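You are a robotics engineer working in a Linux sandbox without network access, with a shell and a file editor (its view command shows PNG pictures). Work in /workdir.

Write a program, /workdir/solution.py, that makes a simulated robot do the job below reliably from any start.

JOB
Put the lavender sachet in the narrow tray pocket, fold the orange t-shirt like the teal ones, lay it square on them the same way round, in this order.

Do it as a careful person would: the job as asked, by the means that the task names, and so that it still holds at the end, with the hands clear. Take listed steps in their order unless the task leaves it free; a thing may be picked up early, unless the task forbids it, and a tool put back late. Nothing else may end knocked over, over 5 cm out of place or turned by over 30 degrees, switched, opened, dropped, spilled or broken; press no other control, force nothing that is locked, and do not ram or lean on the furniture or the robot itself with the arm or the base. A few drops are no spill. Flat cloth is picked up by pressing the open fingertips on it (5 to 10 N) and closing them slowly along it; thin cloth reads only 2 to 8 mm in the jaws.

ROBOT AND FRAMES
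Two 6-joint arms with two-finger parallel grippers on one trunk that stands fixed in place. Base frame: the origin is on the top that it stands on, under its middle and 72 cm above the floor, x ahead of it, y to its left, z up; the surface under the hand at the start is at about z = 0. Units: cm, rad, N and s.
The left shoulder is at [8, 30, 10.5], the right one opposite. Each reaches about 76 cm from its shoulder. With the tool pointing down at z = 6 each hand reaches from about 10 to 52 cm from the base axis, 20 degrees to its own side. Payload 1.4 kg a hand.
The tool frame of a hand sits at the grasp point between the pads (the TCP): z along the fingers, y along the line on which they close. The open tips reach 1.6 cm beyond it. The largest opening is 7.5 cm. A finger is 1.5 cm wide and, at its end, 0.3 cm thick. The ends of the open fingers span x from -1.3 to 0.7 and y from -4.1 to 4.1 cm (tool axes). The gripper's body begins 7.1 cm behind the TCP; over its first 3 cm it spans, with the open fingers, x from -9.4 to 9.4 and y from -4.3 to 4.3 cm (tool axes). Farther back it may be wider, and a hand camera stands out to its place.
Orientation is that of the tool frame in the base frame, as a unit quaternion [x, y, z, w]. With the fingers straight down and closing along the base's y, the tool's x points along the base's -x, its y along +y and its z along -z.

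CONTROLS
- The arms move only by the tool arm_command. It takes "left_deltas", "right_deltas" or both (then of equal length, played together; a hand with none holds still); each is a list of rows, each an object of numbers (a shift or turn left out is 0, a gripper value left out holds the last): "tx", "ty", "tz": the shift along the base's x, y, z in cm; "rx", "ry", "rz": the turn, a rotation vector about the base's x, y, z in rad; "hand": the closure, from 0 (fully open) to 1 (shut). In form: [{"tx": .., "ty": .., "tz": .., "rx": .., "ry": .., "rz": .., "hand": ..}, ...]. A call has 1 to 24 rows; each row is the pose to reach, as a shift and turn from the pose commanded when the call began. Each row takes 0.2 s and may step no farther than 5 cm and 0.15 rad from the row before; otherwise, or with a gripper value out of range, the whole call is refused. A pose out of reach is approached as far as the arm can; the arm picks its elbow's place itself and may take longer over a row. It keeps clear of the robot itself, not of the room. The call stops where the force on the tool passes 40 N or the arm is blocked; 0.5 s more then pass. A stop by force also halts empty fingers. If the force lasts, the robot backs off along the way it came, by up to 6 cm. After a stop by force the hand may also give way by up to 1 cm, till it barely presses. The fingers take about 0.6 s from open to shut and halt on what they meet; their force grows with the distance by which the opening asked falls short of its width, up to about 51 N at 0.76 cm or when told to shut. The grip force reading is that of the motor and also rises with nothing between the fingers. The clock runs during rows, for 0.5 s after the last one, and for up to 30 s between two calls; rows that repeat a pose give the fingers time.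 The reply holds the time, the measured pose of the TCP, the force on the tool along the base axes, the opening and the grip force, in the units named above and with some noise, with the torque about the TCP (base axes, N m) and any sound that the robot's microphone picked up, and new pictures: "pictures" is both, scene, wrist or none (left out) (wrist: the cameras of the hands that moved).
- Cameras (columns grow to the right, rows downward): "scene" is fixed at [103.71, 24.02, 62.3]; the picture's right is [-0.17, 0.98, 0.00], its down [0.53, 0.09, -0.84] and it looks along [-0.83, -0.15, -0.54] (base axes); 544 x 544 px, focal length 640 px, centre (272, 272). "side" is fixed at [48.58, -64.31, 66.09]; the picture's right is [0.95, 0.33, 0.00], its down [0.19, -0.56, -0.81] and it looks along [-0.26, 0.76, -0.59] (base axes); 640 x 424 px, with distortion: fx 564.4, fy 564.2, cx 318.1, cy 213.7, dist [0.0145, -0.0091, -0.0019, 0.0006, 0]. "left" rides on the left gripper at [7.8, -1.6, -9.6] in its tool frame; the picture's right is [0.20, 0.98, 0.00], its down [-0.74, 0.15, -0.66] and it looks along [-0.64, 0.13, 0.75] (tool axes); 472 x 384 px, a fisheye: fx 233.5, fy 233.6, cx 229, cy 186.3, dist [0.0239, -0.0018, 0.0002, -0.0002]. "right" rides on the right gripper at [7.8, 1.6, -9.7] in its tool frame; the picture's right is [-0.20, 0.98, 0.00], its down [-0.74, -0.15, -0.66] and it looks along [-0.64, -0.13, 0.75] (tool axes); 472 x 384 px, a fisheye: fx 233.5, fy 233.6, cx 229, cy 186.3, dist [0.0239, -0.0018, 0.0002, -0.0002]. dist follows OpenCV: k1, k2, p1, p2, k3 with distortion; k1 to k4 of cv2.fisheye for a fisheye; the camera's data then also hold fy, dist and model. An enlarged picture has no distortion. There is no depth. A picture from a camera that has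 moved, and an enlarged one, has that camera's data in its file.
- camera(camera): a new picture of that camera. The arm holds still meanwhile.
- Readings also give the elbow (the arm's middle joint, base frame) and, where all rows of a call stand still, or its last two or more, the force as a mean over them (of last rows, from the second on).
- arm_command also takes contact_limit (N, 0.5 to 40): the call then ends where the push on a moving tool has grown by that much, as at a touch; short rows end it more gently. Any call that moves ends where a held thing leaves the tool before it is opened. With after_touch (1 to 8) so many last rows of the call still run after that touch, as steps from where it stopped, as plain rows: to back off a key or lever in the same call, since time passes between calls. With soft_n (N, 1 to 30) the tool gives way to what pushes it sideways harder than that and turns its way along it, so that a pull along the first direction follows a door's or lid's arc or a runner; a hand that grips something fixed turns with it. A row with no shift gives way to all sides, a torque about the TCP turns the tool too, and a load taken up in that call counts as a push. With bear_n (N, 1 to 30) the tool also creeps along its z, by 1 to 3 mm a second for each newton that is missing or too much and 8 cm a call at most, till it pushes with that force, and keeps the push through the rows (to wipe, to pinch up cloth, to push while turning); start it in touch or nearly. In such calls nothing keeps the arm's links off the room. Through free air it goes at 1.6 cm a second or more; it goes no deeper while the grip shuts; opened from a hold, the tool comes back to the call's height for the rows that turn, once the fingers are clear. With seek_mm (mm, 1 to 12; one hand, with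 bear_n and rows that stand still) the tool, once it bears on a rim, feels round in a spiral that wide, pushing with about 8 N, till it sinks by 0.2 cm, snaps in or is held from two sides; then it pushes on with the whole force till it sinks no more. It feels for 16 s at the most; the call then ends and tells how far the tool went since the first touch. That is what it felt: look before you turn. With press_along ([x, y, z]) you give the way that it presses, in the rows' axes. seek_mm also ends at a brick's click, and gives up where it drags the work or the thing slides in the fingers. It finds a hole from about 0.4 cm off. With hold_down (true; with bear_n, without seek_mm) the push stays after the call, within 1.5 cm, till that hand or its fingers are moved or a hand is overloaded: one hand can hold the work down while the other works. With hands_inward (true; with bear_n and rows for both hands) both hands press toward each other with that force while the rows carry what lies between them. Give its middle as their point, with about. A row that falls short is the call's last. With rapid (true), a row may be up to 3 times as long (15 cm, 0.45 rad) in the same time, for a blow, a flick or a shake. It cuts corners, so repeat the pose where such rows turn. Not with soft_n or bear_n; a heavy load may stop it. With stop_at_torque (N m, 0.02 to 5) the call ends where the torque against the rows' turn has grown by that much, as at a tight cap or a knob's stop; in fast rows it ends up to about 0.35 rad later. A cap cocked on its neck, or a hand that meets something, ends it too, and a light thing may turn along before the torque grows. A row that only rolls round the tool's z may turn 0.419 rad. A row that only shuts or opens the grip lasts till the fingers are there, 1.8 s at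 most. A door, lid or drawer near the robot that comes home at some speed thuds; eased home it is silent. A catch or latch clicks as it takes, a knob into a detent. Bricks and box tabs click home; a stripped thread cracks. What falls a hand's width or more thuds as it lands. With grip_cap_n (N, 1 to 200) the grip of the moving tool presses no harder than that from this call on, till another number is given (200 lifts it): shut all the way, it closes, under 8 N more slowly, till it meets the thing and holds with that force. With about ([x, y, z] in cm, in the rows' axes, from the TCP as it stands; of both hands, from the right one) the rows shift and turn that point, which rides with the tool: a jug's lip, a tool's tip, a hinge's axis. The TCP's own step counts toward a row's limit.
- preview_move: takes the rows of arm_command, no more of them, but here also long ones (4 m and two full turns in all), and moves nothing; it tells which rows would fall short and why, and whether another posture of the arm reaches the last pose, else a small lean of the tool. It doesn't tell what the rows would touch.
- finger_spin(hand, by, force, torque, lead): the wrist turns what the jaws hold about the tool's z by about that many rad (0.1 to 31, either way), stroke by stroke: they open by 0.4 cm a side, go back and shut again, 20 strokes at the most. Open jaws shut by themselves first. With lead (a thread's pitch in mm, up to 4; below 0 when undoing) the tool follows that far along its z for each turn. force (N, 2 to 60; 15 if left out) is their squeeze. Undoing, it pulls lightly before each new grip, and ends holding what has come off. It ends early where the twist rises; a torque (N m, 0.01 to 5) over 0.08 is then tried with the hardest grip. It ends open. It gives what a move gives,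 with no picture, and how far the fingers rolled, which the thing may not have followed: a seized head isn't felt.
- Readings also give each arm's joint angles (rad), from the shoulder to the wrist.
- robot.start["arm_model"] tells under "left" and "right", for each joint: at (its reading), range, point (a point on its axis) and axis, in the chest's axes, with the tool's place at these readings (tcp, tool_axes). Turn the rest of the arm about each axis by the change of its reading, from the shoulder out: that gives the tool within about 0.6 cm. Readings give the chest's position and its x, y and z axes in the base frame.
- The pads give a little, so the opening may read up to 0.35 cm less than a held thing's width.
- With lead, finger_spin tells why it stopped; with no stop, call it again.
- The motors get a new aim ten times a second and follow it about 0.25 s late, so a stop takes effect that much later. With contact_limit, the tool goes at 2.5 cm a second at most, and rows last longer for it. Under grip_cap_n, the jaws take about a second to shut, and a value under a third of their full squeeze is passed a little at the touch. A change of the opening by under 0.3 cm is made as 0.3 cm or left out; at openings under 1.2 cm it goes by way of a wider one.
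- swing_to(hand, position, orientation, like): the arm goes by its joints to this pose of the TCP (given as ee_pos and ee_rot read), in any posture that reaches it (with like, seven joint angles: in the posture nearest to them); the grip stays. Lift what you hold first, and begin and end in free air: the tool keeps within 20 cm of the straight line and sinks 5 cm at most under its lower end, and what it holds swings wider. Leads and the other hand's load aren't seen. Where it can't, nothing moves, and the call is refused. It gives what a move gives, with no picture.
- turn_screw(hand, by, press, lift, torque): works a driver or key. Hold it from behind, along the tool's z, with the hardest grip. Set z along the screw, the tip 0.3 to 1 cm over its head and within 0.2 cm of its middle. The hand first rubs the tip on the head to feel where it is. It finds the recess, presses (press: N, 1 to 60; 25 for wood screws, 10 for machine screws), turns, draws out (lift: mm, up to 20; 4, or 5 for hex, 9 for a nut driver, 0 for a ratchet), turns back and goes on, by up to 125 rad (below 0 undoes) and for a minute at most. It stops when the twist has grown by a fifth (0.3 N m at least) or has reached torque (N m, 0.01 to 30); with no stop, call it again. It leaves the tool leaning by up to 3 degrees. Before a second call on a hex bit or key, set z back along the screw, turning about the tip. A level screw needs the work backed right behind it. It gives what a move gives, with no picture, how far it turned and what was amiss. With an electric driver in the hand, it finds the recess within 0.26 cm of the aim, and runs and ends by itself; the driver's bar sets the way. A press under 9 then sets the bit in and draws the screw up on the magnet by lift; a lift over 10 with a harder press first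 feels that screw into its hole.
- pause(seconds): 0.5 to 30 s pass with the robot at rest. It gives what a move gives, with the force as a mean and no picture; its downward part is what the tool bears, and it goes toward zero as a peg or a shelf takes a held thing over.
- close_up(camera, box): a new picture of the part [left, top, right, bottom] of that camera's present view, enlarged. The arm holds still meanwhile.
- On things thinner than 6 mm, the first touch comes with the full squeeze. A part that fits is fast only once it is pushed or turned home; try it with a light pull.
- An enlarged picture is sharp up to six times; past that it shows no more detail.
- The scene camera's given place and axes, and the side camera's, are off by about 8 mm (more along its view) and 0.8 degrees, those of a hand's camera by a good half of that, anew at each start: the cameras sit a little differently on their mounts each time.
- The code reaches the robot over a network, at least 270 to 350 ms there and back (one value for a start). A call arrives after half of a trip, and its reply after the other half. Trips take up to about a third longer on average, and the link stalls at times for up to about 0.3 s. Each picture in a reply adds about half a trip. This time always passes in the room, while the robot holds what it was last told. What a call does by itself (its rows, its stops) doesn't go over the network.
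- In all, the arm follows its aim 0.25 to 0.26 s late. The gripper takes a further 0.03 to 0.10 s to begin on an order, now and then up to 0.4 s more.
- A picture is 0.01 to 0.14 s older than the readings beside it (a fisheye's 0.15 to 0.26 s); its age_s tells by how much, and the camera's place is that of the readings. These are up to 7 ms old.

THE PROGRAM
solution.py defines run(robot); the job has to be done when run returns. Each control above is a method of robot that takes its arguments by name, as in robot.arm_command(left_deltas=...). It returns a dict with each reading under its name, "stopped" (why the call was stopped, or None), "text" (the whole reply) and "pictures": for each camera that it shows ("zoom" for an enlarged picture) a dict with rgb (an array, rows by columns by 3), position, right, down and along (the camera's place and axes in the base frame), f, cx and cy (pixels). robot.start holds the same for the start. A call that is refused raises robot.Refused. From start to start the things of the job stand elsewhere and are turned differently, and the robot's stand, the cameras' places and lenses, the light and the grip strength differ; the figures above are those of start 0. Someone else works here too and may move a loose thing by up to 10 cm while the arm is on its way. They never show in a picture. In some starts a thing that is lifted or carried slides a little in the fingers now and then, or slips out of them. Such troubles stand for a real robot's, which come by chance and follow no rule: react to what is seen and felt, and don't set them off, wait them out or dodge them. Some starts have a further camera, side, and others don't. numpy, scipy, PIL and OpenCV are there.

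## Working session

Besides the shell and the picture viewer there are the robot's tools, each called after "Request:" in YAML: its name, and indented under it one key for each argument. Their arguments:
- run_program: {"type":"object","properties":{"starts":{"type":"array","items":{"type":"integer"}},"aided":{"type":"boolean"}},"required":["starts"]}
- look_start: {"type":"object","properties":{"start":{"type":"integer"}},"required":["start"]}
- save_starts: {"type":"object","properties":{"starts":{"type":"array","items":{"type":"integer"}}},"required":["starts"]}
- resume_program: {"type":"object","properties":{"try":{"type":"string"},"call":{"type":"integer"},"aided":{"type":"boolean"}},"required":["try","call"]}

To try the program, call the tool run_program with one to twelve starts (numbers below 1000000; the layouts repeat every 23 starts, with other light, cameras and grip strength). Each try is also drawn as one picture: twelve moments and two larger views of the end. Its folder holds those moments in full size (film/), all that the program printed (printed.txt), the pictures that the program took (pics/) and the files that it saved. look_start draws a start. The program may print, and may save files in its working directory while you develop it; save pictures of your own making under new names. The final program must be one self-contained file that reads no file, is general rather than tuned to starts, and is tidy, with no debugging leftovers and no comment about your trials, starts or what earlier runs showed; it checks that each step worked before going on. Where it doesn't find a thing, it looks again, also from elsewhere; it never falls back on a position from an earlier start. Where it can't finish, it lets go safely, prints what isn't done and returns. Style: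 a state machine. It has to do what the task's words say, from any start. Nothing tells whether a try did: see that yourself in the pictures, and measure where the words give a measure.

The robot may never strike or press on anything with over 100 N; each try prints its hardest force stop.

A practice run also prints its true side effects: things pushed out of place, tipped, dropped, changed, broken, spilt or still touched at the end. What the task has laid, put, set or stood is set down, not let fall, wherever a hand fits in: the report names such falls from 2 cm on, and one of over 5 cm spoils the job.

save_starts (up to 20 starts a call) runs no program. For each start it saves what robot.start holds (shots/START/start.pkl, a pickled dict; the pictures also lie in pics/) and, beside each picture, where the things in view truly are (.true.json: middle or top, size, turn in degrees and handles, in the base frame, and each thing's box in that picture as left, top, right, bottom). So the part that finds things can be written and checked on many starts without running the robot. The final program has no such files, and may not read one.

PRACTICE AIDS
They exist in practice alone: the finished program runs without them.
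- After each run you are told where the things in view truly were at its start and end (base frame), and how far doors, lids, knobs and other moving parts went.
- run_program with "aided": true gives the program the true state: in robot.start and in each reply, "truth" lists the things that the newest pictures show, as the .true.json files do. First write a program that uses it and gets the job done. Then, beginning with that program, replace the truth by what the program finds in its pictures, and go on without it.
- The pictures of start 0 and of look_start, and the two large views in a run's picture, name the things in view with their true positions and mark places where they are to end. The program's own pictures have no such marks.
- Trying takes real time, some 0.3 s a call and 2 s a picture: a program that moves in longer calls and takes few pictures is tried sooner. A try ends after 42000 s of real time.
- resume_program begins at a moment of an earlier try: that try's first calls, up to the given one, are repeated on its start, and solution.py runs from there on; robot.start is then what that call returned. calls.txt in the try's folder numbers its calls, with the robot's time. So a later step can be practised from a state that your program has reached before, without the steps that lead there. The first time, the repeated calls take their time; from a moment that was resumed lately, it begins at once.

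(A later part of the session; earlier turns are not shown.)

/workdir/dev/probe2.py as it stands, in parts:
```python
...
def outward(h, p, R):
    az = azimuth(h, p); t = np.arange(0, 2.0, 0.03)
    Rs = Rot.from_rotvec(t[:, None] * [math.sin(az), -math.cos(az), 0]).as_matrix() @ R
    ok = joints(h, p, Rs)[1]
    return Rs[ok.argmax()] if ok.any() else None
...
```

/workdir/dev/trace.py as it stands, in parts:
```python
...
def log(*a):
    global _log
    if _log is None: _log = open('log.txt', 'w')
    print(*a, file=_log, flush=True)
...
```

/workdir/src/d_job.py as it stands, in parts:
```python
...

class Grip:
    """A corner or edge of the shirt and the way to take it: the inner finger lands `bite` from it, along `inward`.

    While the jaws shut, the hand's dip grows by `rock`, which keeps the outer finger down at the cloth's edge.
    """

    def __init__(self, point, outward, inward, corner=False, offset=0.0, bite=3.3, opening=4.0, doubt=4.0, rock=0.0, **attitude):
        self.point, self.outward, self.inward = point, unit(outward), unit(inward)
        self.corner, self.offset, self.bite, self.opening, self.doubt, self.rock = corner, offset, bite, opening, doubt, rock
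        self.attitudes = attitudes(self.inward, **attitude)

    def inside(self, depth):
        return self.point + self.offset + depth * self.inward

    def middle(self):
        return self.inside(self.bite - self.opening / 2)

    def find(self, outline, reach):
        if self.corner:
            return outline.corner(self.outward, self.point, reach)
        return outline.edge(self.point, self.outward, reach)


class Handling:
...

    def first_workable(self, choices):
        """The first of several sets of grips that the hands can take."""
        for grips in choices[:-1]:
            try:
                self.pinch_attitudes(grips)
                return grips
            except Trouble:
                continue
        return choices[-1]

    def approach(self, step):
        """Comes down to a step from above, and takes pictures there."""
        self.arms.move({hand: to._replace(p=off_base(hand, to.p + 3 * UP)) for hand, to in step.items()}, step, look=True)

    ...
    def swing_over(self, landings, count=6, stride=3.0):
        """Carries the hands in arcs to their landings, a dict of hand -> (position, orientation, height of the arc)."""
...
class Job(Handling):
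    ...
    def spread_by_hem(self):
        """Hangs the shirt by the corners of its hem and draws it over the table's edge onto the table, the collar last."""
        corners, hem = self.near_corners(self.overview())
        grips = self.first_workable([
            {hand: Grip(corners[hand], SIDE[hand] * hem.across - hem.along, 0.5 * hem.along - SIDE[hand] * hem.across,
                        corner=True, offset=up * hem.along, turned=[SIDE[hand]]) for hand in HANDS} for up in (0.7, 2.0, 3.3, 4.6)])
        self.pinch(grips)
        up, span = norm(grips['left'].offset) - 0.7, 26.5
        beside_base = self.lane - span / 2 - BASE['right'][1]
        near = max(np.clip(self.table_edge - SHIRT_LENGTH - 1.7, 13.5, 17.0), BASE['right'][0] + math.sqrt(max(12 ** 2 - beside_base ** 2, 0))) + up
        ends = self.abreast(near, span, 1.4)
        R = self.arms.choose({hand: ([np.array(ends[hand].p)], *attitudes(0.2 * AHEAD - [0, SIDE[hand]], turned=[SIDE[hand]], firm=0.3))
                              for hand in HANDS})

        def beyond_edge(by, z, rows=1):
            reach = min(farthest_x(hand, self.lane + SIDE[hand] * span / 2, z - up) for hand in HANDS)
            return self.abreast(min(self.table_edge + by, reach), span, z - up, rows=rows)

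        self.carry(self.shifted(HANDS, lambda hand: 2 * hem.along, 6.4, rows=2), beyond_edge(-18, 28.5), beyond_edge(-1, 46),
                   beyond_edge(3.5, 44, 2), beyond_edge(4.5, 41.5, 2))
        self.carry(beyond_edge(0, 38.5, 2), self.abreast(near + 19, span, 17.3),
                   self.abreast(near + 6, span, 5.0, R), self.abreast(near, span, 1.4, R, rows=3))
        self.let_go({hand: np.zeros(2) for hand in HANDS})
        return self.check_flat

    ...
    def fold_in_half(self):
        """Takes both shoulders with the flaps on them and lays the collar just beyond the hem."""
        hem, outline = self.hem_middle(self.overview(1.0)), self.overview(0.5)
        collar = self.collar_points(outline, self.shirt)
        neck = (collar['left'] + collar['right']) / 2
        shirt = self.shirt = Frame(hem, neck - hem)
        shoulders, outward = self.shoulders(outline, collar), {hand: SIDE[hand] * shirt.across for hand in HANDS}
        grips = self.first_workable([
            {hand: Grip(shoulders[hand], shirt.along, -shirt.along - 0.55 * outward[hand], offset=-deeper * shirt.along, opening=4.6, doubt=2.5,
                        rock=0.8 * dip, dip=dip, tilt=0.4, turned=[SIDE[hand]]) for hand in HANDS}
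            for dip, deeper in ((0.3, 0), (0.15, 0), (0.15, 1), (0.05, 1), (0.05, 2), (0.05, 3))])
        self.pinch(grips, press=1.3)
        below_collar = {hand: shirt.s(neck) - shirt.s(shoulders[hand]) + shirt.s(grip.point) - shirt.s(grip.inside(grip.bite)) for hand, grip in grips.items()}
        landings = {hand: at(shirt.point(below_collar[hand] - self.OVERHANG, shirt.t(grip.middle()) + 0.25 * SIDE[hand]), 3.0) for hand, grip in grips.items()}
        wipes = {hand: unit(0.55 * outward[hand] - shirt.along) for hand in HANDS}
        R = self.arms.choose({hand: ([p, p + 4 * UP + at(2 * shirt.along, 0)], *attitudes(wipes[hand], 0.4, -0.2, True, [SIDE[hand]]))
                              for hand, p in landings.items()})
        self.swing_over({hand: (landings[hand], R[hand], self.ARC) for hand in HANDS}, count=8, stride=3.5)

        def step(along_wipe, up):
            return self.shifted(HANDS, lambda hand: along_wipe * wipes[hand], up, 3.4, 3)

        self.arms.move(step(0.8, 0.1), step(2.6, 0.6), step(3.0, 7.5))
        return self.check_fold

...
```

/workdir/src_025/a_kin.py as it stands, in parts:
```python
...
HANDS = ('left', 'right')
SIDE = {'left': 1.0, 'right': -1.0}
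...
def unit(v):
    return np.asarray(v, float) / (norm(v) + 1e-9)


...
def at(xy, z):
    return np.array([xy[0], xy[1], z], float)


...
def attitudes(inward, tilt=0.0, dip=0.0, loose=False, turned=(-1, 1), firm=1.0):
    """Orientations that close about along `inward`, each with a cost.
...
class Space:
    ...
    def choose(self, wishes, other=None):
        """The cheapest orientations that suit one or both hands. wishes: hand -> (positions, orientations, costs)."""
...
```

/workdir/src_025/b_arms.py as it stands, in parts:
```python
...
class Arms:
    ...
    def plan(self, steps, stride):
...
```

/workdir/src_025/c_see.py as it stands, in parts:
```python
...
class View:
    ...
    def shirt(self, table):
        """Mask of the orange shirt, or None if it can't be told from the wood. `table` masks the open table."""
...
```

```bash
cd /workdir && sed -n 312,382p src/d_job.py; cat dev/v025.py; cat dev/trace.py; cat build.sh
```

```text
        return self.eyes.scene(1.3).sachet() or self.search('sachet', View.sachet, 1.3)

    @staticmethod
    def sachet_yaw(xy, along):
        """The yaw at which the left hand closes across a sachet lying at xy."""
        return angle(along * np.sign(along @ heading(azimuth('left', xy) - 0.3)))

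    def line_up(self, sachet):
        """Brings the left hand over the sachet, turned to close across it, and follows it if it lies elsewhere by now."""
        for _ in range(4):
            aimed, hover = sachet, 5.4 + self.arms.space.height(sachet.origin)
            self.arms.move({'left': To(at(aimed.origin, hover + 3), tool(self.sachet_yaw(aimed.origin, aimed.along)), WIDE_OPEN)},
                           {'left': To(at(aimed.origin, hover), rows=2)}, look=True)
            sachet = self.eyes.hand('left', 1.4).sachet()
            if sachet is None:
                break
            if norm(sachet.origin - aimed.origin) < 1.4 and abs(sachet.along @ aimed.across) < 0.3:
                return sachet
        raise Trouble('the sachet is no longer where it was seen')

    def stow_sachet(self):
        arms, seen = self.arms, self.find_sachet()
        sachet = self.line_up(seen)
        if self.in_pocket(sachet):
            return self.sachet_stowed()
        if norm(sachet.origin - seen.origin) < 2.5:
            self.eyes.calibrate(at(seen.origin, 1.3), at(sachet.origin, 1.3))
        arms.move({'left': To(at(sachet.origin, arms.aim['left'][0][2] - 1), rows=2)}, {'left': To(at(sachet.origin, 0.7), rows=5)})
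        arms.move({'left': To(jaws=0)}, grip_cap_n=12)
        width = arms.width('left')
        if not 1.7 < width < 4.7:
            arms.move({'left': To(jaws=WIDE_OPEN, rows=3)}, {'left': To(at(sachet.origin, 9))})
            raise Trouble('the fingers missed the sachet')
        gripped_at, final_yaw = np.clip(arms.pose('left')[0][2], 0.7, 1.5), self.sachet_yaw(self.pocket.origin, self.pocket.across)
        place, gate, high = self.pocket.origin, self.pocket.point(1.5, -11), gripped_at + 3.7
        arms.move({'left': To(at(sachet.origin, high), rows=2)}, {'left': To(at(gate, high), tool((angle(-arms.aim['left'][1][:, 0]) + final_yaw) / 2))},
                  {'left': To(at(place, high), tool(final_yaw))}, stride=3.0)
        # A hand that stops too high has met a wall of the pocket.
        for shift in (0.0, 0.7, -0.7, 1.4, -1.4, 0.0):
            place = self.pocket.point(shift)
            arms.move({'left': To(at(arms.aim['left'][0], high), rows=2)}, {'left': To(at(place, high), rows=2)},
                      {'left': To(at(place, 1.3), rows=5)}, {'left': To()})
            if arms.pose('left')[0][2] < max(gripped_at + POCKET_FLOOR, 1.7) + 0.55:
                break
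        arms.move({'left': To(jaws=min(width + 1.3, 4.9), rows=3)}, {'left': To(at(place, 6.5), rows=4)}, {'left': To(jaws=WIDE_OPEN, rows=2)},
                  grip_cap_n=200, look=True)
        return self.check_sachet

    def in_pocket(self, sachet):
        return sachet is not None and self.pocket.covers(sachet.origin, (4.0, 16)) and abs(sachet.along @ self.pocket.along) < 0.45

    def check_sachet(self):
        return self.sachet_stowed() if self.in_pocket(self.eyes.hand('left', 1.7).sachet()) else self.stow_sachet

    def sachet_stowed(self):
        self.done('sachet')
        self.park()
        self.find_table()
        return self.take_first_sleeve

    # ---- spreading the shirt

    def find_table(self):
        self.table_edge = self.eyes.scene(0.0).table_edge(self.lane) + 0.4
        self.table = self.beside_tray & (GRID[..., 0] < self.table_edge - 1.2)

    def take_first_sleeve(self):
        """Lifts the sleeve that sticks out of the heap toward the tray, which draws the other one out."""
        outline, outward = self.overview(), heading(1.9)
        corner = outline.corner(outward, outline.middle(), 25)
        if corner is None:

ORDER = [7, 2, 147, 21, 114, 9, 15, 19, 111, 127, 3, 18]
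def variants(job, n):
    v = ORDER.index(n) if n in ORDER else n
    job.MIRROR = (0.55, -0.1)[v % 2]
    job.ARC = (11.5, 16.0)[v // 2 % 2]
    log('VARIANT mirror', job.MIRROR, 'arc', job.ARC)

def around(job, far): return [at(job.shirt.point(s, t), z) for s in (-6, far) for t in (-11, 11) for z in (0, 12)]
_move = Arms.move
def move(self, *steps, **k):
    job = DEV.get('job')
    _move(self, *steps, **k)
    if DEV.get('state') == 'fold_in_half' and len(steps) == 8:
        log('  LAND', *(f'{h[0]} {r1(self.aim[h][0])} {att(self.aim[h][1])}' for h in HANDS)); film(job, 'swing', around(job, 22))
Arms.move = move

_check_stack = Job.check_stack
def check_stack(self):
    _check_stack(self)
    box = [at(self.pile.point(s, t), z) for s in (-26, 5) for t in (-13, 13) for z in (0, 8)]
    film(self, 'end', box, self.eyes.fixed); self.arms.move({'left': To(at(self.pile.point(-10), 15), tool(angle(self.pile.along) - 1.3), WIDE_OPEN)}, look=True)
    t, s, t0 = true('teal'), true('orange'), DEV['teal0']; f = Frame(t['centre'][:2], heading(math.radians(t['yaw'] - 90))); q = np.array(s['corners'] + [s['neck']])[:, :2]
    log('RESULT end', 's', r1(f.s(q)), 't', r1(f.t(q)), 'top', s['top_z'], 'teal', r1(np.array(t['centre']) - t0['centre'])[:2], round(t['yaw'] - t0['yaw']))
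Job.check_stack = check_stack
DEV['retrace'] = ('check_stack',)
LIMIT = 340


# ================= dev trace (not part of the final program)
import json, os, time, traceback
_log = None
def log(*a):
    global _log
    if _log is None: _log = open('log.txt', 'w')
    print(*a, file=_log, flush=True)
def start_no(): return int(os.getcwd().split('start')[-1].split('_')[0])
r1 = lambda v: np.round(np.asarray(v, float), 1).tolist()
class Stop(Exception): pass
LIMIT = 260
DEV = {'truth': [], 'calls': 0}
def true(name, top=False):
    c = [t for t in DEV['truth'] if name in t['name']]
    return max(c, key=lambda t: t.get('centre', [0, 0, 0])[2]) if c else None

_send = Arms.send
def send(self, rows, options):
    t = time.time(); n = max(map(len, rows.values()))
    g = gap(*(spheres(h, *(tuple(np.array([r[k] for r in rows[h]]) for k in (0, 1)) if h in rows else self.aim[h])) for h in HANDS)).min()
    try: _send(self, rows, options)
    except Trouble as e:
        log('  FAULT', e, '|', self.reading['text'][:300].replace('\n', ' ')); raise
    finally:
        r = self.reading
        if r.get('truth'): DEV['truth'] = r['truth']
        log(f"[{r['time_s']:.1f} real {time.time() - t:.0f}] n{n} gap{g:.1f}", *(f"{h[0]} cmd{r1(rows[h][-1][0])} at{r1(self.pose(h)[0])} Fz{r[h + '_force'][2]} w{self.width(h)}" for h in rows), '/'.join(r.get('pictures') or ()) if options.get('pictures') else '')
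    if r['time_s'] > LIMIT: raise Stop
Arms.send = send

class Counted:
    def __init__(self, robot): self._r = robot; self.start = robot.start; self.Refused = robot.Refused
    def _call(self, name, k):
        DEV['calls'] += 1; r = getattr(self._r, name)(**k)
        if r.get('truth'): DEV['truth'] = r['truth']
        if r.get('pictures'):
            log('  PIC', DEV['calls'], DEV.get('tag') or DEV.get('state'), k.get('camera', '-'), *r['pictures'])
            if name == 'close_up' and k['camera'] not in HANDS and true('orange'): log('TRUTH', DEV.get('tag') or DEV.get('state'), DEV['job'].arms.reading['time_s'], DEV['calls'], json.dumps(true('orange')))
        return r
    def arm_command(self, **k): return self._call('arm_command', k)
    def close_up(self, **k): return self._call('close_up', k)
    def pause(self, **k): return self._call('pause', k)
    def camera(self, **k): return self._call('camera', k)

def film(job, tag, points, camera='side'):
    pics = job.arms.robot.start['pictures']; camera = camera if camera in pics else 'scene'
    p = dict(pics[camera]); p['position'] = np.array(p['position']); u = project(p, np.array(points, float)); size = np.array(p['rgb'].shape[1::-1])
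    DEV['tag'] = tag; job.arms.robot.close_up(camera=camera, box=[int(v) for v in (*np.clip(u.min(0), 0, size - 61), *np.clip(u.max(0), 60, size - 1))]); DEV['tag'] = None

_close = Handling.look_closely
def look_closely(self, hand, grip, z=0.2, farther=0.0):
    seen = grip.point; o = _close(self, hand, grip, z, farther); s = true('orange'); R = self.arms.aim[hand][1]; err = ''
    if grip.corner and s:
        oc = np.array(s['own_corners'])[:, :2]; i = norm(oc - grip.point).argmin(); err = f'corner{i} scene_err {r1(seen - oc[i])} wrist_err {r1(grip.point - oc[i])}'
    log('  GRIP', hand, r1(grip.point), 'moved', r1(grip.point - seen), err, 'yaw', round(math.degrees(angle(-R[:, 0]))), 'z', np.round(R[:, 2], 2).tolist()); return o
Handling.look_closely = look_closely

_pile = Job.set_pile
def set_pile(self, pile):
    _pile(self, pile); t = true('teal'); po = true('pocket')
    if t and po:
        f = Frame(t['centre'][:2], heading(math.radians(t['yaw'] - 90))); c = pile.point(-PILE[0] / 2)
        log('  PILE err s', r1(f.s(c)), 't', r1(f.t(c)), 'yaw', r1(math.degrees(wrap(angle(pile.along) - angle(f.along)))), 'pocket', r1(f.s(self.pocket.origin) - f.s(np.array(po['top'][:2]))))
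Job.set_pile = set_pile

_measure = Job.measure
def measure(self, outline):
    c = _measure(self, outline); s = true('orange')
    log('  MEASURE hem', r1(self.shirt.origin), 'dir', r1(math.degrees(angle(self.shirt.along))), 'flat', c, 'area', round(area(outline.cloth)),
        'neck s,t', s and r1([self.shirt.s(np.array(s['neck'][:2])), self.shirt.t(np.array(s['neck'][:2]))]))
    return c
Job.measure = measure

_half = Job.half_width
def half_width(self, outline, hand, stations):
    v = _half(self, outline, hand, stations); log('  half_width', hand, stations, v and r1(v)); return v
Job.half_width = half_width

_extents = Job.extents
def extents(frame, points):
    v = _extents(frame, points); log('  extents', r1(v)); return v
Job.extents = staticmethod(extents)

_collar = Job.collar_points
def collar_points(self, outline, frame):
    v = _collar(self, outline, frame); log('  collar', [r1([frame.s(p), frame.t(p)]) for p in v.values()]); return v
Job.collar_points = collar_points

_pocket = Job.find_pocket
def find_pocket(self):
    _pocket(self); po = true('pocket')
    if po:
        f = Frame(po['top'][:2], heading(math.radians(po['yaw'] - 90))); log('  POCKET err s', r1(f.s(self.pocket.origin)), 'yaw', r1(math.degrees(wrap(angle(self.pocket.along) - angle(f.along)))))
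Job.find_pocket = find_pocket

_fold = Job.fold_on_pile
def fold_on_pile(self, near):
    f = _fold(self, near); log('  FOLD', f and r1([self.pile.s(f.origin), math.degrees(wrap(angle(f.along) - angle(self.pile.along)))]), 'expected', r1(self.pile.s(near))); return f
Job.fold_on_pile = fold_on_pile

_hem = Job.hem_middle
def hem_middle(self, outline):
    p = _hem(self, outline); log('  HEM', r1([self.shirt.s(p), self.shirt.t(p)])); return p
Job.hem_middle = hem_middle

_table = Job.find_table
def find_table(self):
    _table(self); log('  EDGE', r1(self.table_edge))
Job.find_table = find_table

_sh = Job.shoulders
def shoulders(self, outline, collar):
    v = _sh(self, outline, collar); log('  SHOULDERS', [r1([self.shirt.s(p), self.shirt.t(p)]) for p in v.values()]); return v
Job.shoulders = shoulders

def att(R):
    return f"yaw{round(math.degrees(angle(-R[:, 0])))} z{np.round(R[:, 2], 2).tolist()} y{np.round(R[:, 1], 2).tolist()}"

_pinch = Handling.pinch
def pinch(self, grips, **k):
    try: return _pinch(self, grips, **k)
    finally:
        if k: log('  BLIND', *(f"{h[0]} st{r1([self.shirt.s(g.point), self.shirt.t(g.point)])} off{r1(norm(np.atleast_1d(g.offset)))} rock{g.rock:.2f} {att(self.arms.aim[h][1])}" for h, g in grips.items()))
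Handling.pinch = pinch

def traced(name):
    f = getattr(Job, name)
    def g(self):
        DEV['state'] = name; log('STATE', name, 'frame', self.shirt and r1([*self.shirt.origin, math.degrees(angle(self.shirt.along))]))
        try: return f(self)
        except Trouble as e: log('TROUBLE', name, e); DEV['touched'] = True; raise
    g.__name__ = name; setattr(Job, name, g)

def verdict():
    s, t, sa, po = true('orange'), true('teal'), true('sachet'), true('pocket')
    if not (s and t): return
    f = Frame(t['centre'][:2], heading(math.radians(t['yaw'] - 90))); q = np.array(s['corners'] + s['own_corners'] + [s['neck']])
    log('END', json.dumps(DEV['truth'])); t0 = DEV['teal0']
    log('TEAL moved', r1(np.array(t['centre']) - t0['centre']), t['yaw'] - t0['yaw'])
    log('VERDICT s', r1(f.s(q[:4, :2])), 't', r1(f.t(q[:4, :2])), 'top', s['top_z'], 'neck', r1([f.s(q[8, :2]), f.t(q[8, :2]), q[8, 2]]), 'own', [r1([f.s(p[:2]), f.t(p[:2]), p[2]]) for p in q[4:8]])

def variants(job, n): pass

def run(robot):
    DEV['truth'] = robot.start.get('truth', []); DEV['teal0'] = true('teal')
    try:
        job = DEV['job'] = Job(Counted(robot)); variants(job, start_no()); log('CAMERA', job.eyes.fixed)
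        for name in ('survey', 'stow_sachet', 'check_sachet', 'take_first_sleeve', 'spread_by_sleeves', 'spread_by_hem', 'check_flat', 'fold_sides', 'fold_in_half', 'check_fold', 'stack', 'check_stack', 'free_sleeves'):
            if name in vars(Job) and getattr(Job, name).__qualname__.startswith('Job') or name in DEV.get('retrace', ()): traced(name)
        job.run()
    except Stop: log('STOP'); print('time limit')
    except Exception as e: log('CRASH', traceback.format_exc()); print('crash', str(e)[:80])
    verdict()
#!/bin/bash
# build.sh [extra dev files]: no arguments = the final program
cd /workdir && cat src/a_kin.py src/b_arms.py src/c_see.py src/d_job.py "$@" > solution.py
```

```bash
cd /workdir && cat src/a_kin.py src/b_arms.py
```

```text
"""Puts the sachet in the tray's pocket, then spreads, folds and stacks the t-shirt.

Lengths are in cm, angles in rad, and the position of a hand is that of its fingertips.
"""
import math
from collections import Counter, namedtuple

import cv2
import numpy as np
from scipy import ndimage, stats
from scipy.spatial.transform import Rotation


class Trouble(Exception):
    """A step did not go as planned."""


class Slipped(Trouble):
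    """What a hand held has left its fingers."""


# ---------------------------------------------------------------- geometry

HANDS = ('left', 'right')
SIDE = {'left': 1.0, 'right': -1.0}
OTHER = {'left': 'right', 'right': 'left'}
DOWN = np.diag([-1.0, 1.0, -1.0])
UP = np.array([0.0, 0.0, 1.0])


def wrap(a):
    return (a + math.pi) % (2 * math.pi) - math.pi


def norm(v):
    return np.linalg.norm(v, axis=-1)


def unit(v):
    return np.asarray(v, float) / (norm(v) + 1e-9)


def angle(v):
    return math.atan2(v[1], v[0])


def heading(a):
    return np.array([math.cos(a), math.sin(a)])


def left_of(v):
    return np.array([-v[1], v[0]])


def at(xy, z):
    return np.array([xy[0], xy[1], z], float)


def turn(vector):
    return Rotation.from_rotvec(vector).as_matrix()


def turn_between(start, end):
    return Rotation.from_matrix(end @ start.T).as_rotvec()


def lean(R, toward, by):
    """R with the fingers swung toward a level direction."""
    return turn([by * toward[1], -by * toward[0], 0.0]) @ R


def tool(yaw):
    """Fingers straight down, the camera looking along `yaw` and the jaws closing across it."""
    return turn([0, 0, yaw]) @ DOWN


class Frame:
    """Level axes: s runs along `along`, t to its left."""

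    def __init__(self, origin, along):
        self.origin, self.along = np.asarray(origin, float), unit(along)
        self.across = left_of(self.along)

    def point(self, s, t=0.0):
        return self.origin + s * self.along + t * self.across

    def s(self, xy):
        return (xy - self.origin) @ self.along

    def t(self, xy):
        return (xy - self.origin) @ self.across

    def covers(self, xy, size, margin=0.0):
        return (abs(self.s(xy)) < size[0] / 2 + margin) & (abs(self.t(xy)) < size[1] / 2 + margin)


# ---------------------------------------------------------------- reach and clearance

BASE = {'left': np.array([6.0, 30.0]), 'right': np.array([6.0, -30.0])}
UPPER, FORE, BEND, WRIST, TOOL_Z, TOOL_X, TIP = 26.4, 25.22, 0.2402, 7.4, 18.23, 4.41, 1.6
Q_LOW = np.array([-2.4, -1.45, 0.3, -1.49, -1.45, -2.0])
Q_HIGH = np.array([2.4, 2.0, 2.8, 1.49, 1.45, 2.0])

# Spheres that cover the left arm: link, place in the link's axes, radius. The last two are its camera.
SPHERES = np.array([
    (0, 0, 0, -8.5, 4.6), (0, 2.5, 0, 0.6, 4.7), (0, 7.9, 0, -4.1, 1.9),
    (1, 0, 0, 3.1, 5.1), (1, 0.6, 0, 8.7, 3.7), (1, 0, 0, 15, 3.6), (1, 0, 0, 20, 3.4), (1, 0, 0, 26.4, 4.3),
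    (2, -4, 0, 5, 3.3), (2, -3, 0, 10, 3.3), (2, -2, 0, 15, 2.8), (2, -1, 0, 20, 2.6),
    (2, 0, 3, 25.2, 3), (2, 0, -3, 25.2, 3),
    (3, -4, 0, 2.5, 2.8), (3, -4.7, 0, 7.4, 2.8), (3, -8.5, 0, 7.6, 3), (4, 0, 0, 0.5, 3), (4, 0, 0, 4.2, 2.8),
    (5, 0, 2.6, -1.4, 0.7), (5, 0, -2.6, -1.4, 0.7), (5, -2.4, 3, -4.6, 1.4), (5, -2.4, -3, -4.6, 1.4),
    (5, -7.6, 2.9, -9.8, 2.1), (5, -7.6, -2.9, -9.8, 2.1), (5, -1.2, 3.3, -9.4, 2), (5, -1.2, -3.3, -9.4, 2),
    (5, 3.7, -1.1, -14.3, 1.3), (5, 7.7, -1.7, -12, 1.8)])
LINK, RADIUS = SPHERES[:, 0].astype(int), SPHERES[:, 4]
WHOLE_ARM, SHOULDER, GRIPPER, GRIPPER_BODY = slice(None), slice(0, 6), slice(-10, None), slice(-6, None)


def small_turns():
    """Rotations of growing size, finely spaced at first."""
    fine, coarse = (np.mgrid[-n:n + 1, -n:n + 1, -n:n + 1].reshape(3, -1).T * step for n, step in ((7, 0.035), (14, 0.11)))
    vectors = np.vstack([fine, coarse[norm(coarse) > 0.25]])
    return turn(vectors[np.argsort(norm(vectors), kind='stable')[:12000]])


NUDGES = small_turns()


def azimuth(hand, p):
    return angle(np.asarray(p[:2]) - BASE[hand])


def droop(hand, p):
    """How far an arm that reaches to p bends down under its weight, which its readings don't show."""
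    return 3.3e-4 * norm(p[:2] - BASE[hand]) ** 2


def off_base(hand, p):
    """The position nearest p that is far enough from the arm's base, and from the trunk, for a hand at that height."""
    for centre, least in ((BASE[hand], min(10.5 + 0.35 * p[2], 14.0)), (np.zeros(2), 11.0)):
        p = at(centre + unit(p[:2] - centre) * max(norm(p[:2] - centre), least), p[2])
    return p


def farthest_x(hand, y, z):
    """How far ahead a hand gets at this y and z."""
    radius = 2.0 + math.sqrt(74.0 ** 2 - (z - 10.5) ** 2)
    return BASE[hand][0] + math.sqrt(radius ** 2 - (y - BASE[hand][1]) ** 2)


def joints(hand, p, R):
    """Joint angles for fingertip poses of any leading shape; zero where the wrist is over the base."""
    wrist = p - TOOL_Z * R[..., 2] - TOOL_X * R[..., 0]
    offset, z = wrist[..., :2] - BASE[hand], R[..., 2]
    yaw, radius = np.arctan2(offset[..., 1], offset[..., 0]), norm(offset)
    c, s = np.cos(yaw), np.sin(yaw)
    side = np.arcsin(np.clip(c * z[..., 1] - s * z[..., 0], -1, 1))
    pitch = (np.arctan2(c * z[..., 0] + s * z[..., 1], z[..., 2]) + 1) % (2 * math.pi) - 1
    r, h = radius - WRIST * np.sin(pitch) - 2.0, wrist[..., 2] - WRIST * np.cos(pitch) - 10.5
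    elbow = np.arccos(np.clip((r * r + h * h - UPPER ** 2 - FORE ** 2) / (2 * UPPER * FORE), -1, 1))
    shoulder = np.arctan2(r, h) - np.arctan2(FORE * np.sin(elbow), UPPER + FORE * np.cos(elbow))
    unrolled = np.stack([np.cos(pitch) * c, np.cos(pitch) * s, -np.sin(pitch)], -1)
    roll = np.arctan2(-(unrolled * R[..., 1]).sum(-1), (unrolled * R[..., 0]).sum(-1))
    return np.stack([yaw, shoulder, elbow, pitch - shoulder - elbow - BEND, side, roll], -1) * (radius > 3.0)[..., None]


def spheres(hand, p, R):
    """Centres of the spheres that cover an arm."""
    q = joints(hand, p, R)
    c, s, o = np.cos(q[..., 0]), np.sin(q[..., 0]), np.zeros_like(q[..., 0])
    out, left, up = np.stack([c, s, o], -1), np.stack([-s, c, o], -1), np.stack([o, o, o + 1], -1)

    def pitched(a):
        cos, sin = np.cos(a)[..., None], np.sin(a)[..., None]
        return np.stack([cos * out - sin * up, left, sin * out + cos * up], -1)

    axes = [pitched(a) for a in (o, q[..., 1], q[..., 1:3].sum(-1), q[..., 1:4].sum(-1) + BEND)]
    axes += [np.stack([axes[3][..., 0], np.cross(R[..., 2], axes[3][..., 0]), R[..., 2]], -1), R + 0 * axes[0]]
    origins = [at(BASE[hand], 10.5) + 0 * out]
    for step in (2 * out, UPPER * axes[1][..., 2], FORE * axes[2][..., 2], WRIST * axes[3][..., 2]):
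        origins.append(origins[-1] + step)
    origins.append(p + 0 * out)
    local = SPHERES[:, 1:4].copy()
    local[-2:, 1] *= SIDE[hand]
    return np.stack(origins, -2)[..., LINK, :] + (np.stack(axes, -3)[..., LINK, :, :] @ local[..., None])[..., 0]


def gap(a, b, part_a=WHOLE_ARM, part_b=WHOLE_ARM):
    """Least distance between two sets of spheres."""
    a, b = a[..., part_a, :], b[..., part_b, :]
    squared = (a * a).sum(-1)[..., :, None] + (b * b).sum(-1)[..., None, :] - 2 * a @ np.swapaxes(b, -1, -2)
    return (np.sqrt(np.maximum(squared, 0)) - RADIUS[part_a, None] - RADIUS[part_b]).min((-1, -2))


def attitudes(inward, tilt=0.0, dip=0.0, loose=False, turned=(-1, 1), firm=1.0):
    """Orientations that close about along `inward`, each with a cost.

    The hand leans across its jaws by about `tilt`, and along them by `dip`, which lowers the outer finger; if `loose`, by about that.
    `turned` lists the sides (+1: left of `inward`) to which its camera may look.
    """
    swerves = [0, -0.12, 0.12, -0.25, 0.25, -0.45, 0.45, -0.7, 0.7, -1.0, 1.0]
    dips = dip + np.arange(-1.0, 0.7, 0.2) if loose else [dip]
    swerve, side, t, d = (v.ravel() for v in np.meshgrid(swerves, turned, np.arange(-0.8, 0.81, 0.1), dips))
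    yaw = angle(inward) + swerve + side * math.pi / 2
    R = Rotation.from_euler('ZXY', np.c_[yaw, -side * d, -t]).as_matrix() @ DOWN
    cost = firm * abs(swerve) + 0.8 * abs(t - tilt) + 1.5 * np.maximum(-t, 0) * (not loose) + 1.5 * abs(d - dip)
    return R, cost


class Space:
    """Tells which hand poses are within reach and clear of the robot, the table, what stands on it and a wall beside it."""

    def __init__(self):
        self.blocks, self.wall = [], np.inf

    def height(self, xy):
        z = np.zeros(xy.shape[:-1])
        for frame, size in self.blocks:
            z = np.maximum(z, size[2] * frame.covers(xy, size, 1.5))
        return z

    def allows(self, hand, p, R, margin=0.0, other=None):
        q = joints(hand, p, R)
        ok = ((q > Q_LOW + margin) & (q < Q_HIGH - margin)).all(-1)
        if ok.any():
            c = spheres(hand, np.broadcast_to(p, R.shape[:-1])[ok], R[ok])
            body, pole = c[:, GRIPPER_BODY], np.where(c[..., 2] - RADIUS < 10, 6.0, 3.5)
            clear = gap(c, c, GRIPPER, SHOULDER) > 1.3 + 15 * margin
            clear &= ((norm(c[..., :2]) - RADIUS > pole) & (c[..., 1] + RADIUS < self.wall)).all(-1)
            clear &= (body[..., 2] - RADIUS[GRIPPER_BODY] > self.height(body[..., :2]) + 0.3).all(-1)
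            if other is not None:
                clear &= gap(c, other[ok] if other.ndim == 3 else other) > 1.2 + 15 * margin
            ok[ok] = clear
        return ok

    def fit(self, hand, p, R, margin=0.0, other=None):
        """An allowed orientation near R: leant outward if that helps, else turned any way."""
        leant = turn(np.arange(0, 2.2, 0.025)[:, None] * at(-left_of(heading(azimuth(hand, p))), 0)) @ R
        q = joints(hand, p, leant)
        R = leant[((q > Q_LOW + margin) & (q < Q_HIGH - margin))[:, 1:4].all(-1).argmax()]
        for nudges in np.split(NUDGES, [1, 100, 500, 1500, 3500, 7000]):
            ok = self.allows(hand, p, nudges @ R, margin, other)
            if ok.any():
                return nudges[ok.argmax()] @ R
        raise Trouble(f'the {hand} hand cannot reach {np.round(p, 1)}')

    def choose(self, wishes, other=None):
        """The cheapest orientations that suit one or both hands. wishes: hand -> (positions, orientations, costs)."""
        options = {}
        for hand, (positions, R, cost) in wishes.items():
            cost = cost + 0.05 * abs(joints(hand, positions[0], R)[:, 5])
            for p in positions:
                ok = self.allows(hand, p, R, 0.03, other)
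                R, cost = R[ok], cost[ok]
                if not len(R):
                    raise Trouble(f'the {hand} hand cannot work at {np.round(p, 1)}')
            order = np.argsort(cost)
            order = np.r_[order[:50], order[50::1 + len(order) // 60]]
            options[hand] = R[order], cost[order], spheres(hand, positions[0], R[order])
        if len(options) == 1:
            return {hand: R[0] for hand, (R, _, _) in options.items()}
        (R_left, cost_left, left), (R_right, cost_right, right) = options['left'], options['right']
        room = gap(left[:, None], right[None])
        total = np.where(room > 1.8, cost_left[:, None] + cost_right + 0.15 * np.maximum(3.5 - room, 0), np.inf)
        i, j = np.unravel_index(total.argmin(), total.shape)
        if np.isinf(total[i, j]):
            raise Trouble("the hands are in each other's way")
        return {'left': R_left[i], 'right': R_right[j]}


# ---------------------------------------------------------------- motion

# One hand's goal in a step: what is None stays as it is, and the step takes at least `rows` rows.
To = namedtuple('To', 'p R jaws rows', defaults=(None, None, None, 1))
WIDE_OPEN = 7.5


class Arms:
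    """Moves the fingertips along straight lines, turning the hands where they must to stay clear."""

    def __init__(self, robot):
        self.robot, self.reading, self.space = robot, dict(robot.start, pictures=dict(robot.start['pictures'])), Space()
        self.aim = {hand: self.pose(hand) for hand in HANDS}
        self.jaws = {hand: self.width(hand) for hand in HANDS}

    def pose(self, hand):
        R = Rotation.from_quat(self.reading[hand + '_ee_rot']).as_matrix()
        return np.array(self.reading[hand + '_ee_pos'], float) + TIP * R[:, 2], R

    def width(self, hand):
        return self.reading[hand + '_grip_width']

    def choose(self, wishes):
        resting = [spheres(hand, *self.aim[hand]) for hand in HANDS if hand not in wishes]
        return self.space.choose(wishes, *resting)

    def move(self, *steps, stride=4.7, look=False, **options):
        """Plays steps, each a dict of hand -> To; with `look`, the hands come to rest and take pictures."""
        rows = self.plan(steps, stride)
        if look:
            rows = {hand: poses + poses[-1:] * 2 for hand, poses in rows.items()}
        count = max(map(len, rows.values()))
        for i in range(0, count, 24):
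            if look and i + 24 >= count:
                options['pictures'] = 'wrist'
            self.send({hand: poses[i:i + 24] for hand, poses in rows.items()}, options)

    def plan(self, steps, stride):
        hands = [hand for hand in HANDS if any(hand in step for step in steps)]
        rows = {hand: [(*self.aim[hand], self.jaws[hand])] for hand in hands}
        for step in steps:
            start = {hand: To(*rows[hand][-1]) for hand in hands}
            goal = {hand: To(*(a if b is None else b for a, b in zip(start[hand], step.get(hand, To())))) for hand in hands}
            ends = {hand: (np.array([goal[hand].p], float), np.array([goal[hand].R])) for hand in hands}
            self.make_feasible(ends, 0.02)
            shift = {hand: ends[hand][0][0] - start[hand].p for hand in hands}
            spin = {hand: turn_between(start[hand].R, ends[hand][1][0]) for hand in hands}
            n = math.ceil(max(max(goal[hand].rows, norm(shift[hand]) / stride, norm(spin[hand]) / 0.14) for hand in hands))
            f = np.arange(1, n + 1)[:, None] / n
            line = {hand: (start[hand].p + f * shift[hand], turn(f * spin[hand]) @ start[hand].R) for hand in hands}
            self.make_feasible(line, 0.0)
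            for hand in hands:
                rows[hand] += zip(*line[hand], start[hand].jaws + f[:, 0] * (goal[hand].jaws - start[hand].jaws))
        return self.subdivided(rows)

    def make_feasible(self, poses, margin):
        """Turns the hands in rows of poses as far as needed; the arm that reaches less far gives way."""
        order = sorted(poses, key=lambda hand: -norm(poses[hand][0][-1, :2] - BASE[hand]))
        second = OTHER[order[0]]
        other = spheres(second, *poses.get(second, self.aim[second]))
        if second in poses:
            other[:, SHOULDER.stop - 1:, 2] = 1000.0
        for hand in order:
            ps, Rs = poses[hand]
            for i in np.nonzero(~self.space.allows(hand, ps, Rs, margin, other))[0]:
                Rs[i] = self.space.fit(hand, ps[i], Rs[i], margin, other[i] if other.ndim == 3 else other)
            other = spheres(hand, ps, Rs)

    @staticmethod
    def subdivided(rows):
        """Splits rows that turn farther than the robot accepts."""
        out = {hand: [] for hand in rows}
        for i in range(1, max(map(len, rows.values()))):
            spin = {hand: turn_between(poses[i - 1][1], poses[i][1]) for hand, poses in rows.items()}
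            n = max(1, *(math.ceil(norm(v) / 0.148) for v in spin.values()))
            for hand, poses in rows.items():
                (p0, R0, jaws0), (p1, _, jaws1) = poses[i - 1:i + 1]
                for f in np.arange(1, n + 1) / n:
                    out[hand].append((p0 + f * (p1 - p0), turn(f * spin[hand]) @ R0, jaws0 + f * (jaws1 - jaws0)))
        return out

    def send(self, rows, options):
        deltas = {}
        for hand, poses in rows.items():
            p0, R0 = self.aim[hand]
            values = [(*(p - p0 - TIP * (R - R0)[:, 2]), *turn_between(R0, R), np.clip(1 - jaws / WIDE_OPEN, 0, 1))
                      for p, R, jaws in poses]
            deltas[hand + '_deltas'] = [dict(zip(('tx', 'ty', 'tz', 'rx', 'ry', 'rz', 'hand'), map(float, v))) for v in values]
        try:
            reply = self.robot.arm_command(**deltas, **options)
            fault = reply['stopped'] or ('a hand fell short' if 'out of reach' in reply['text'] else None)
        except self.robot.Refused as refusal:
            reply, fault = self.robot.pause(seconds=0.5), str(refusal)
        self.reading.update(reply, pictures=dict(reply.get('pictures') or {}))
        for hand, poses in rows.items():
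            if fault:
                gripping = self.jaws[hand] == poses[-1][2] == 0 or self.width(hand) < 1.2
                self.aim[hand], self.jaws[hand] = self.pose(hand), 0.0 if gripping else self.width(hand)
            else:
                self.aim[hand], self.jaws[hand] = poses[-1][:2], poses[-1][2]
        if fault:
            raise (Slipped if 'left the tool' in fault else Trouble)(fault)
```

```bash
cd /workdir && python - <<'EOF'
import re
p='src/d_job.py'; s=open(p).read()
old=s[s.index("    def first_workable(self, choices):"):s.index("    def approach(self, step):")]
s=s.replace(old,"")
s=s.replace('''class Grip:
''','''def first_workable(plan, choices):
    """The first of several choices for which `plan` finds a way."""
    for choice in choices[:-1]:
        try:
            plan(choice)
            return choice
        except Trouble:
            continue
    return choices[-1]


class Grip:
''',1)
s=s.replace("grips = self.first_workable([","grips = first_workable(self.pinch_attitudes, [")
old=s[s.index("        wipes = {hand: unit(0.55 * outward[hand] - shirt.along) for hand in HANDS}"):s.index("        self.swing_over({hand: (landings[hand], R[hand], self.ARC)")]
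new='''
        def landing_attitudes(wipes):
            return self.arms.choose({hand: ([p, p + at(2 * shirt.along, 4)], *attitudes(wipes[hand], 0.4, -0.2, True, [SIDE[hand]]))
                                     for hand, p in landings.items()})

        wipes = first_workable(landing_attitudes, [{hand: unit(out * outward[hand] - shirt.along) for hand in HANDS} for out in (0.55, -0.2, -0.6)])
        R = landing_attitudes(wipes)
'''
s=s.replace(old,new)
open(p,'w').write(s)
EOF
cp dev/v025.py dev/v027.py && python - <<'EOF'
p='/workdir/dev/v027.py'; s=open(p).read()
s=s.replace("""    job.MIRROR = (0.55, -0.1)[v % 2]
    job.ARC = (11.5, 16.0)[v // 2 % 2]
    log('VARIANT mirror', job.MIRROR, 'arc', job.ARC)""","""    job.PITCH = (0.35, 0.6)[v % 2]
    job.STEEP = (1, 0)[v // 2 % 2]
    log('VARIANT pitch', job.PITCH, 'steep', job.STEEP)""")
open(p,'w').write(s)
EOF
./build.sh dev/trace.py dev/v027.py && time OMP_NUM_THREADS=1 python dev/mock2.py 2>&1 | tail -30; grep -h -A0 "TROUBLE\|CRASH" /tmp/mock/start*/log.txt | sort | uniq -c
```

```text
0 sim 201 cpu 12 piled {} Done.
1 sim 203 cpu 9 piled {} Done.
2 sim 203 cpu 10 piled {} Done.
3 sim 204 cpu 11 piled {} Done.
4 sim 204 cpu 11 piled {} Done.
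5 sim 202 cpu 10 piled {} Done.
6 sim 205 cpu 10 piled {} Done.
7 sim 205 cpu 12 piled {} Done.
8 sim 204 cpu 10 piled {} Done.
9 sim 205 cpu 10 piled {} Done.
10 sim 201 cpu 11 piled {} Done.
11 sim 204 cpu 11 piled {} Done.
12 sim 203 cpu 12 piled {} Done.
13 sim 202 cpu 10 piled {} Done.
14 sim 202 cpu 9 piled {} Done.
15 sim 210 cpu 9 piled {} Done.
16 sim 204 cpu 11 piled {} Done.
17 sim 205 cpu 10 piled {} Done.
18 sim 200 cpu 9 piled {} Done.
19 sim 205 cpu 10 piled {} Done.
20 sim 205 cpu 10 piled {} Done.
21 sim 203 cpu 8 piled {} Done.
22 sim 203 cpu 8 piled {} Done.
real	2m1.060s
user	3m30.360s
sys	0m17.893s
```

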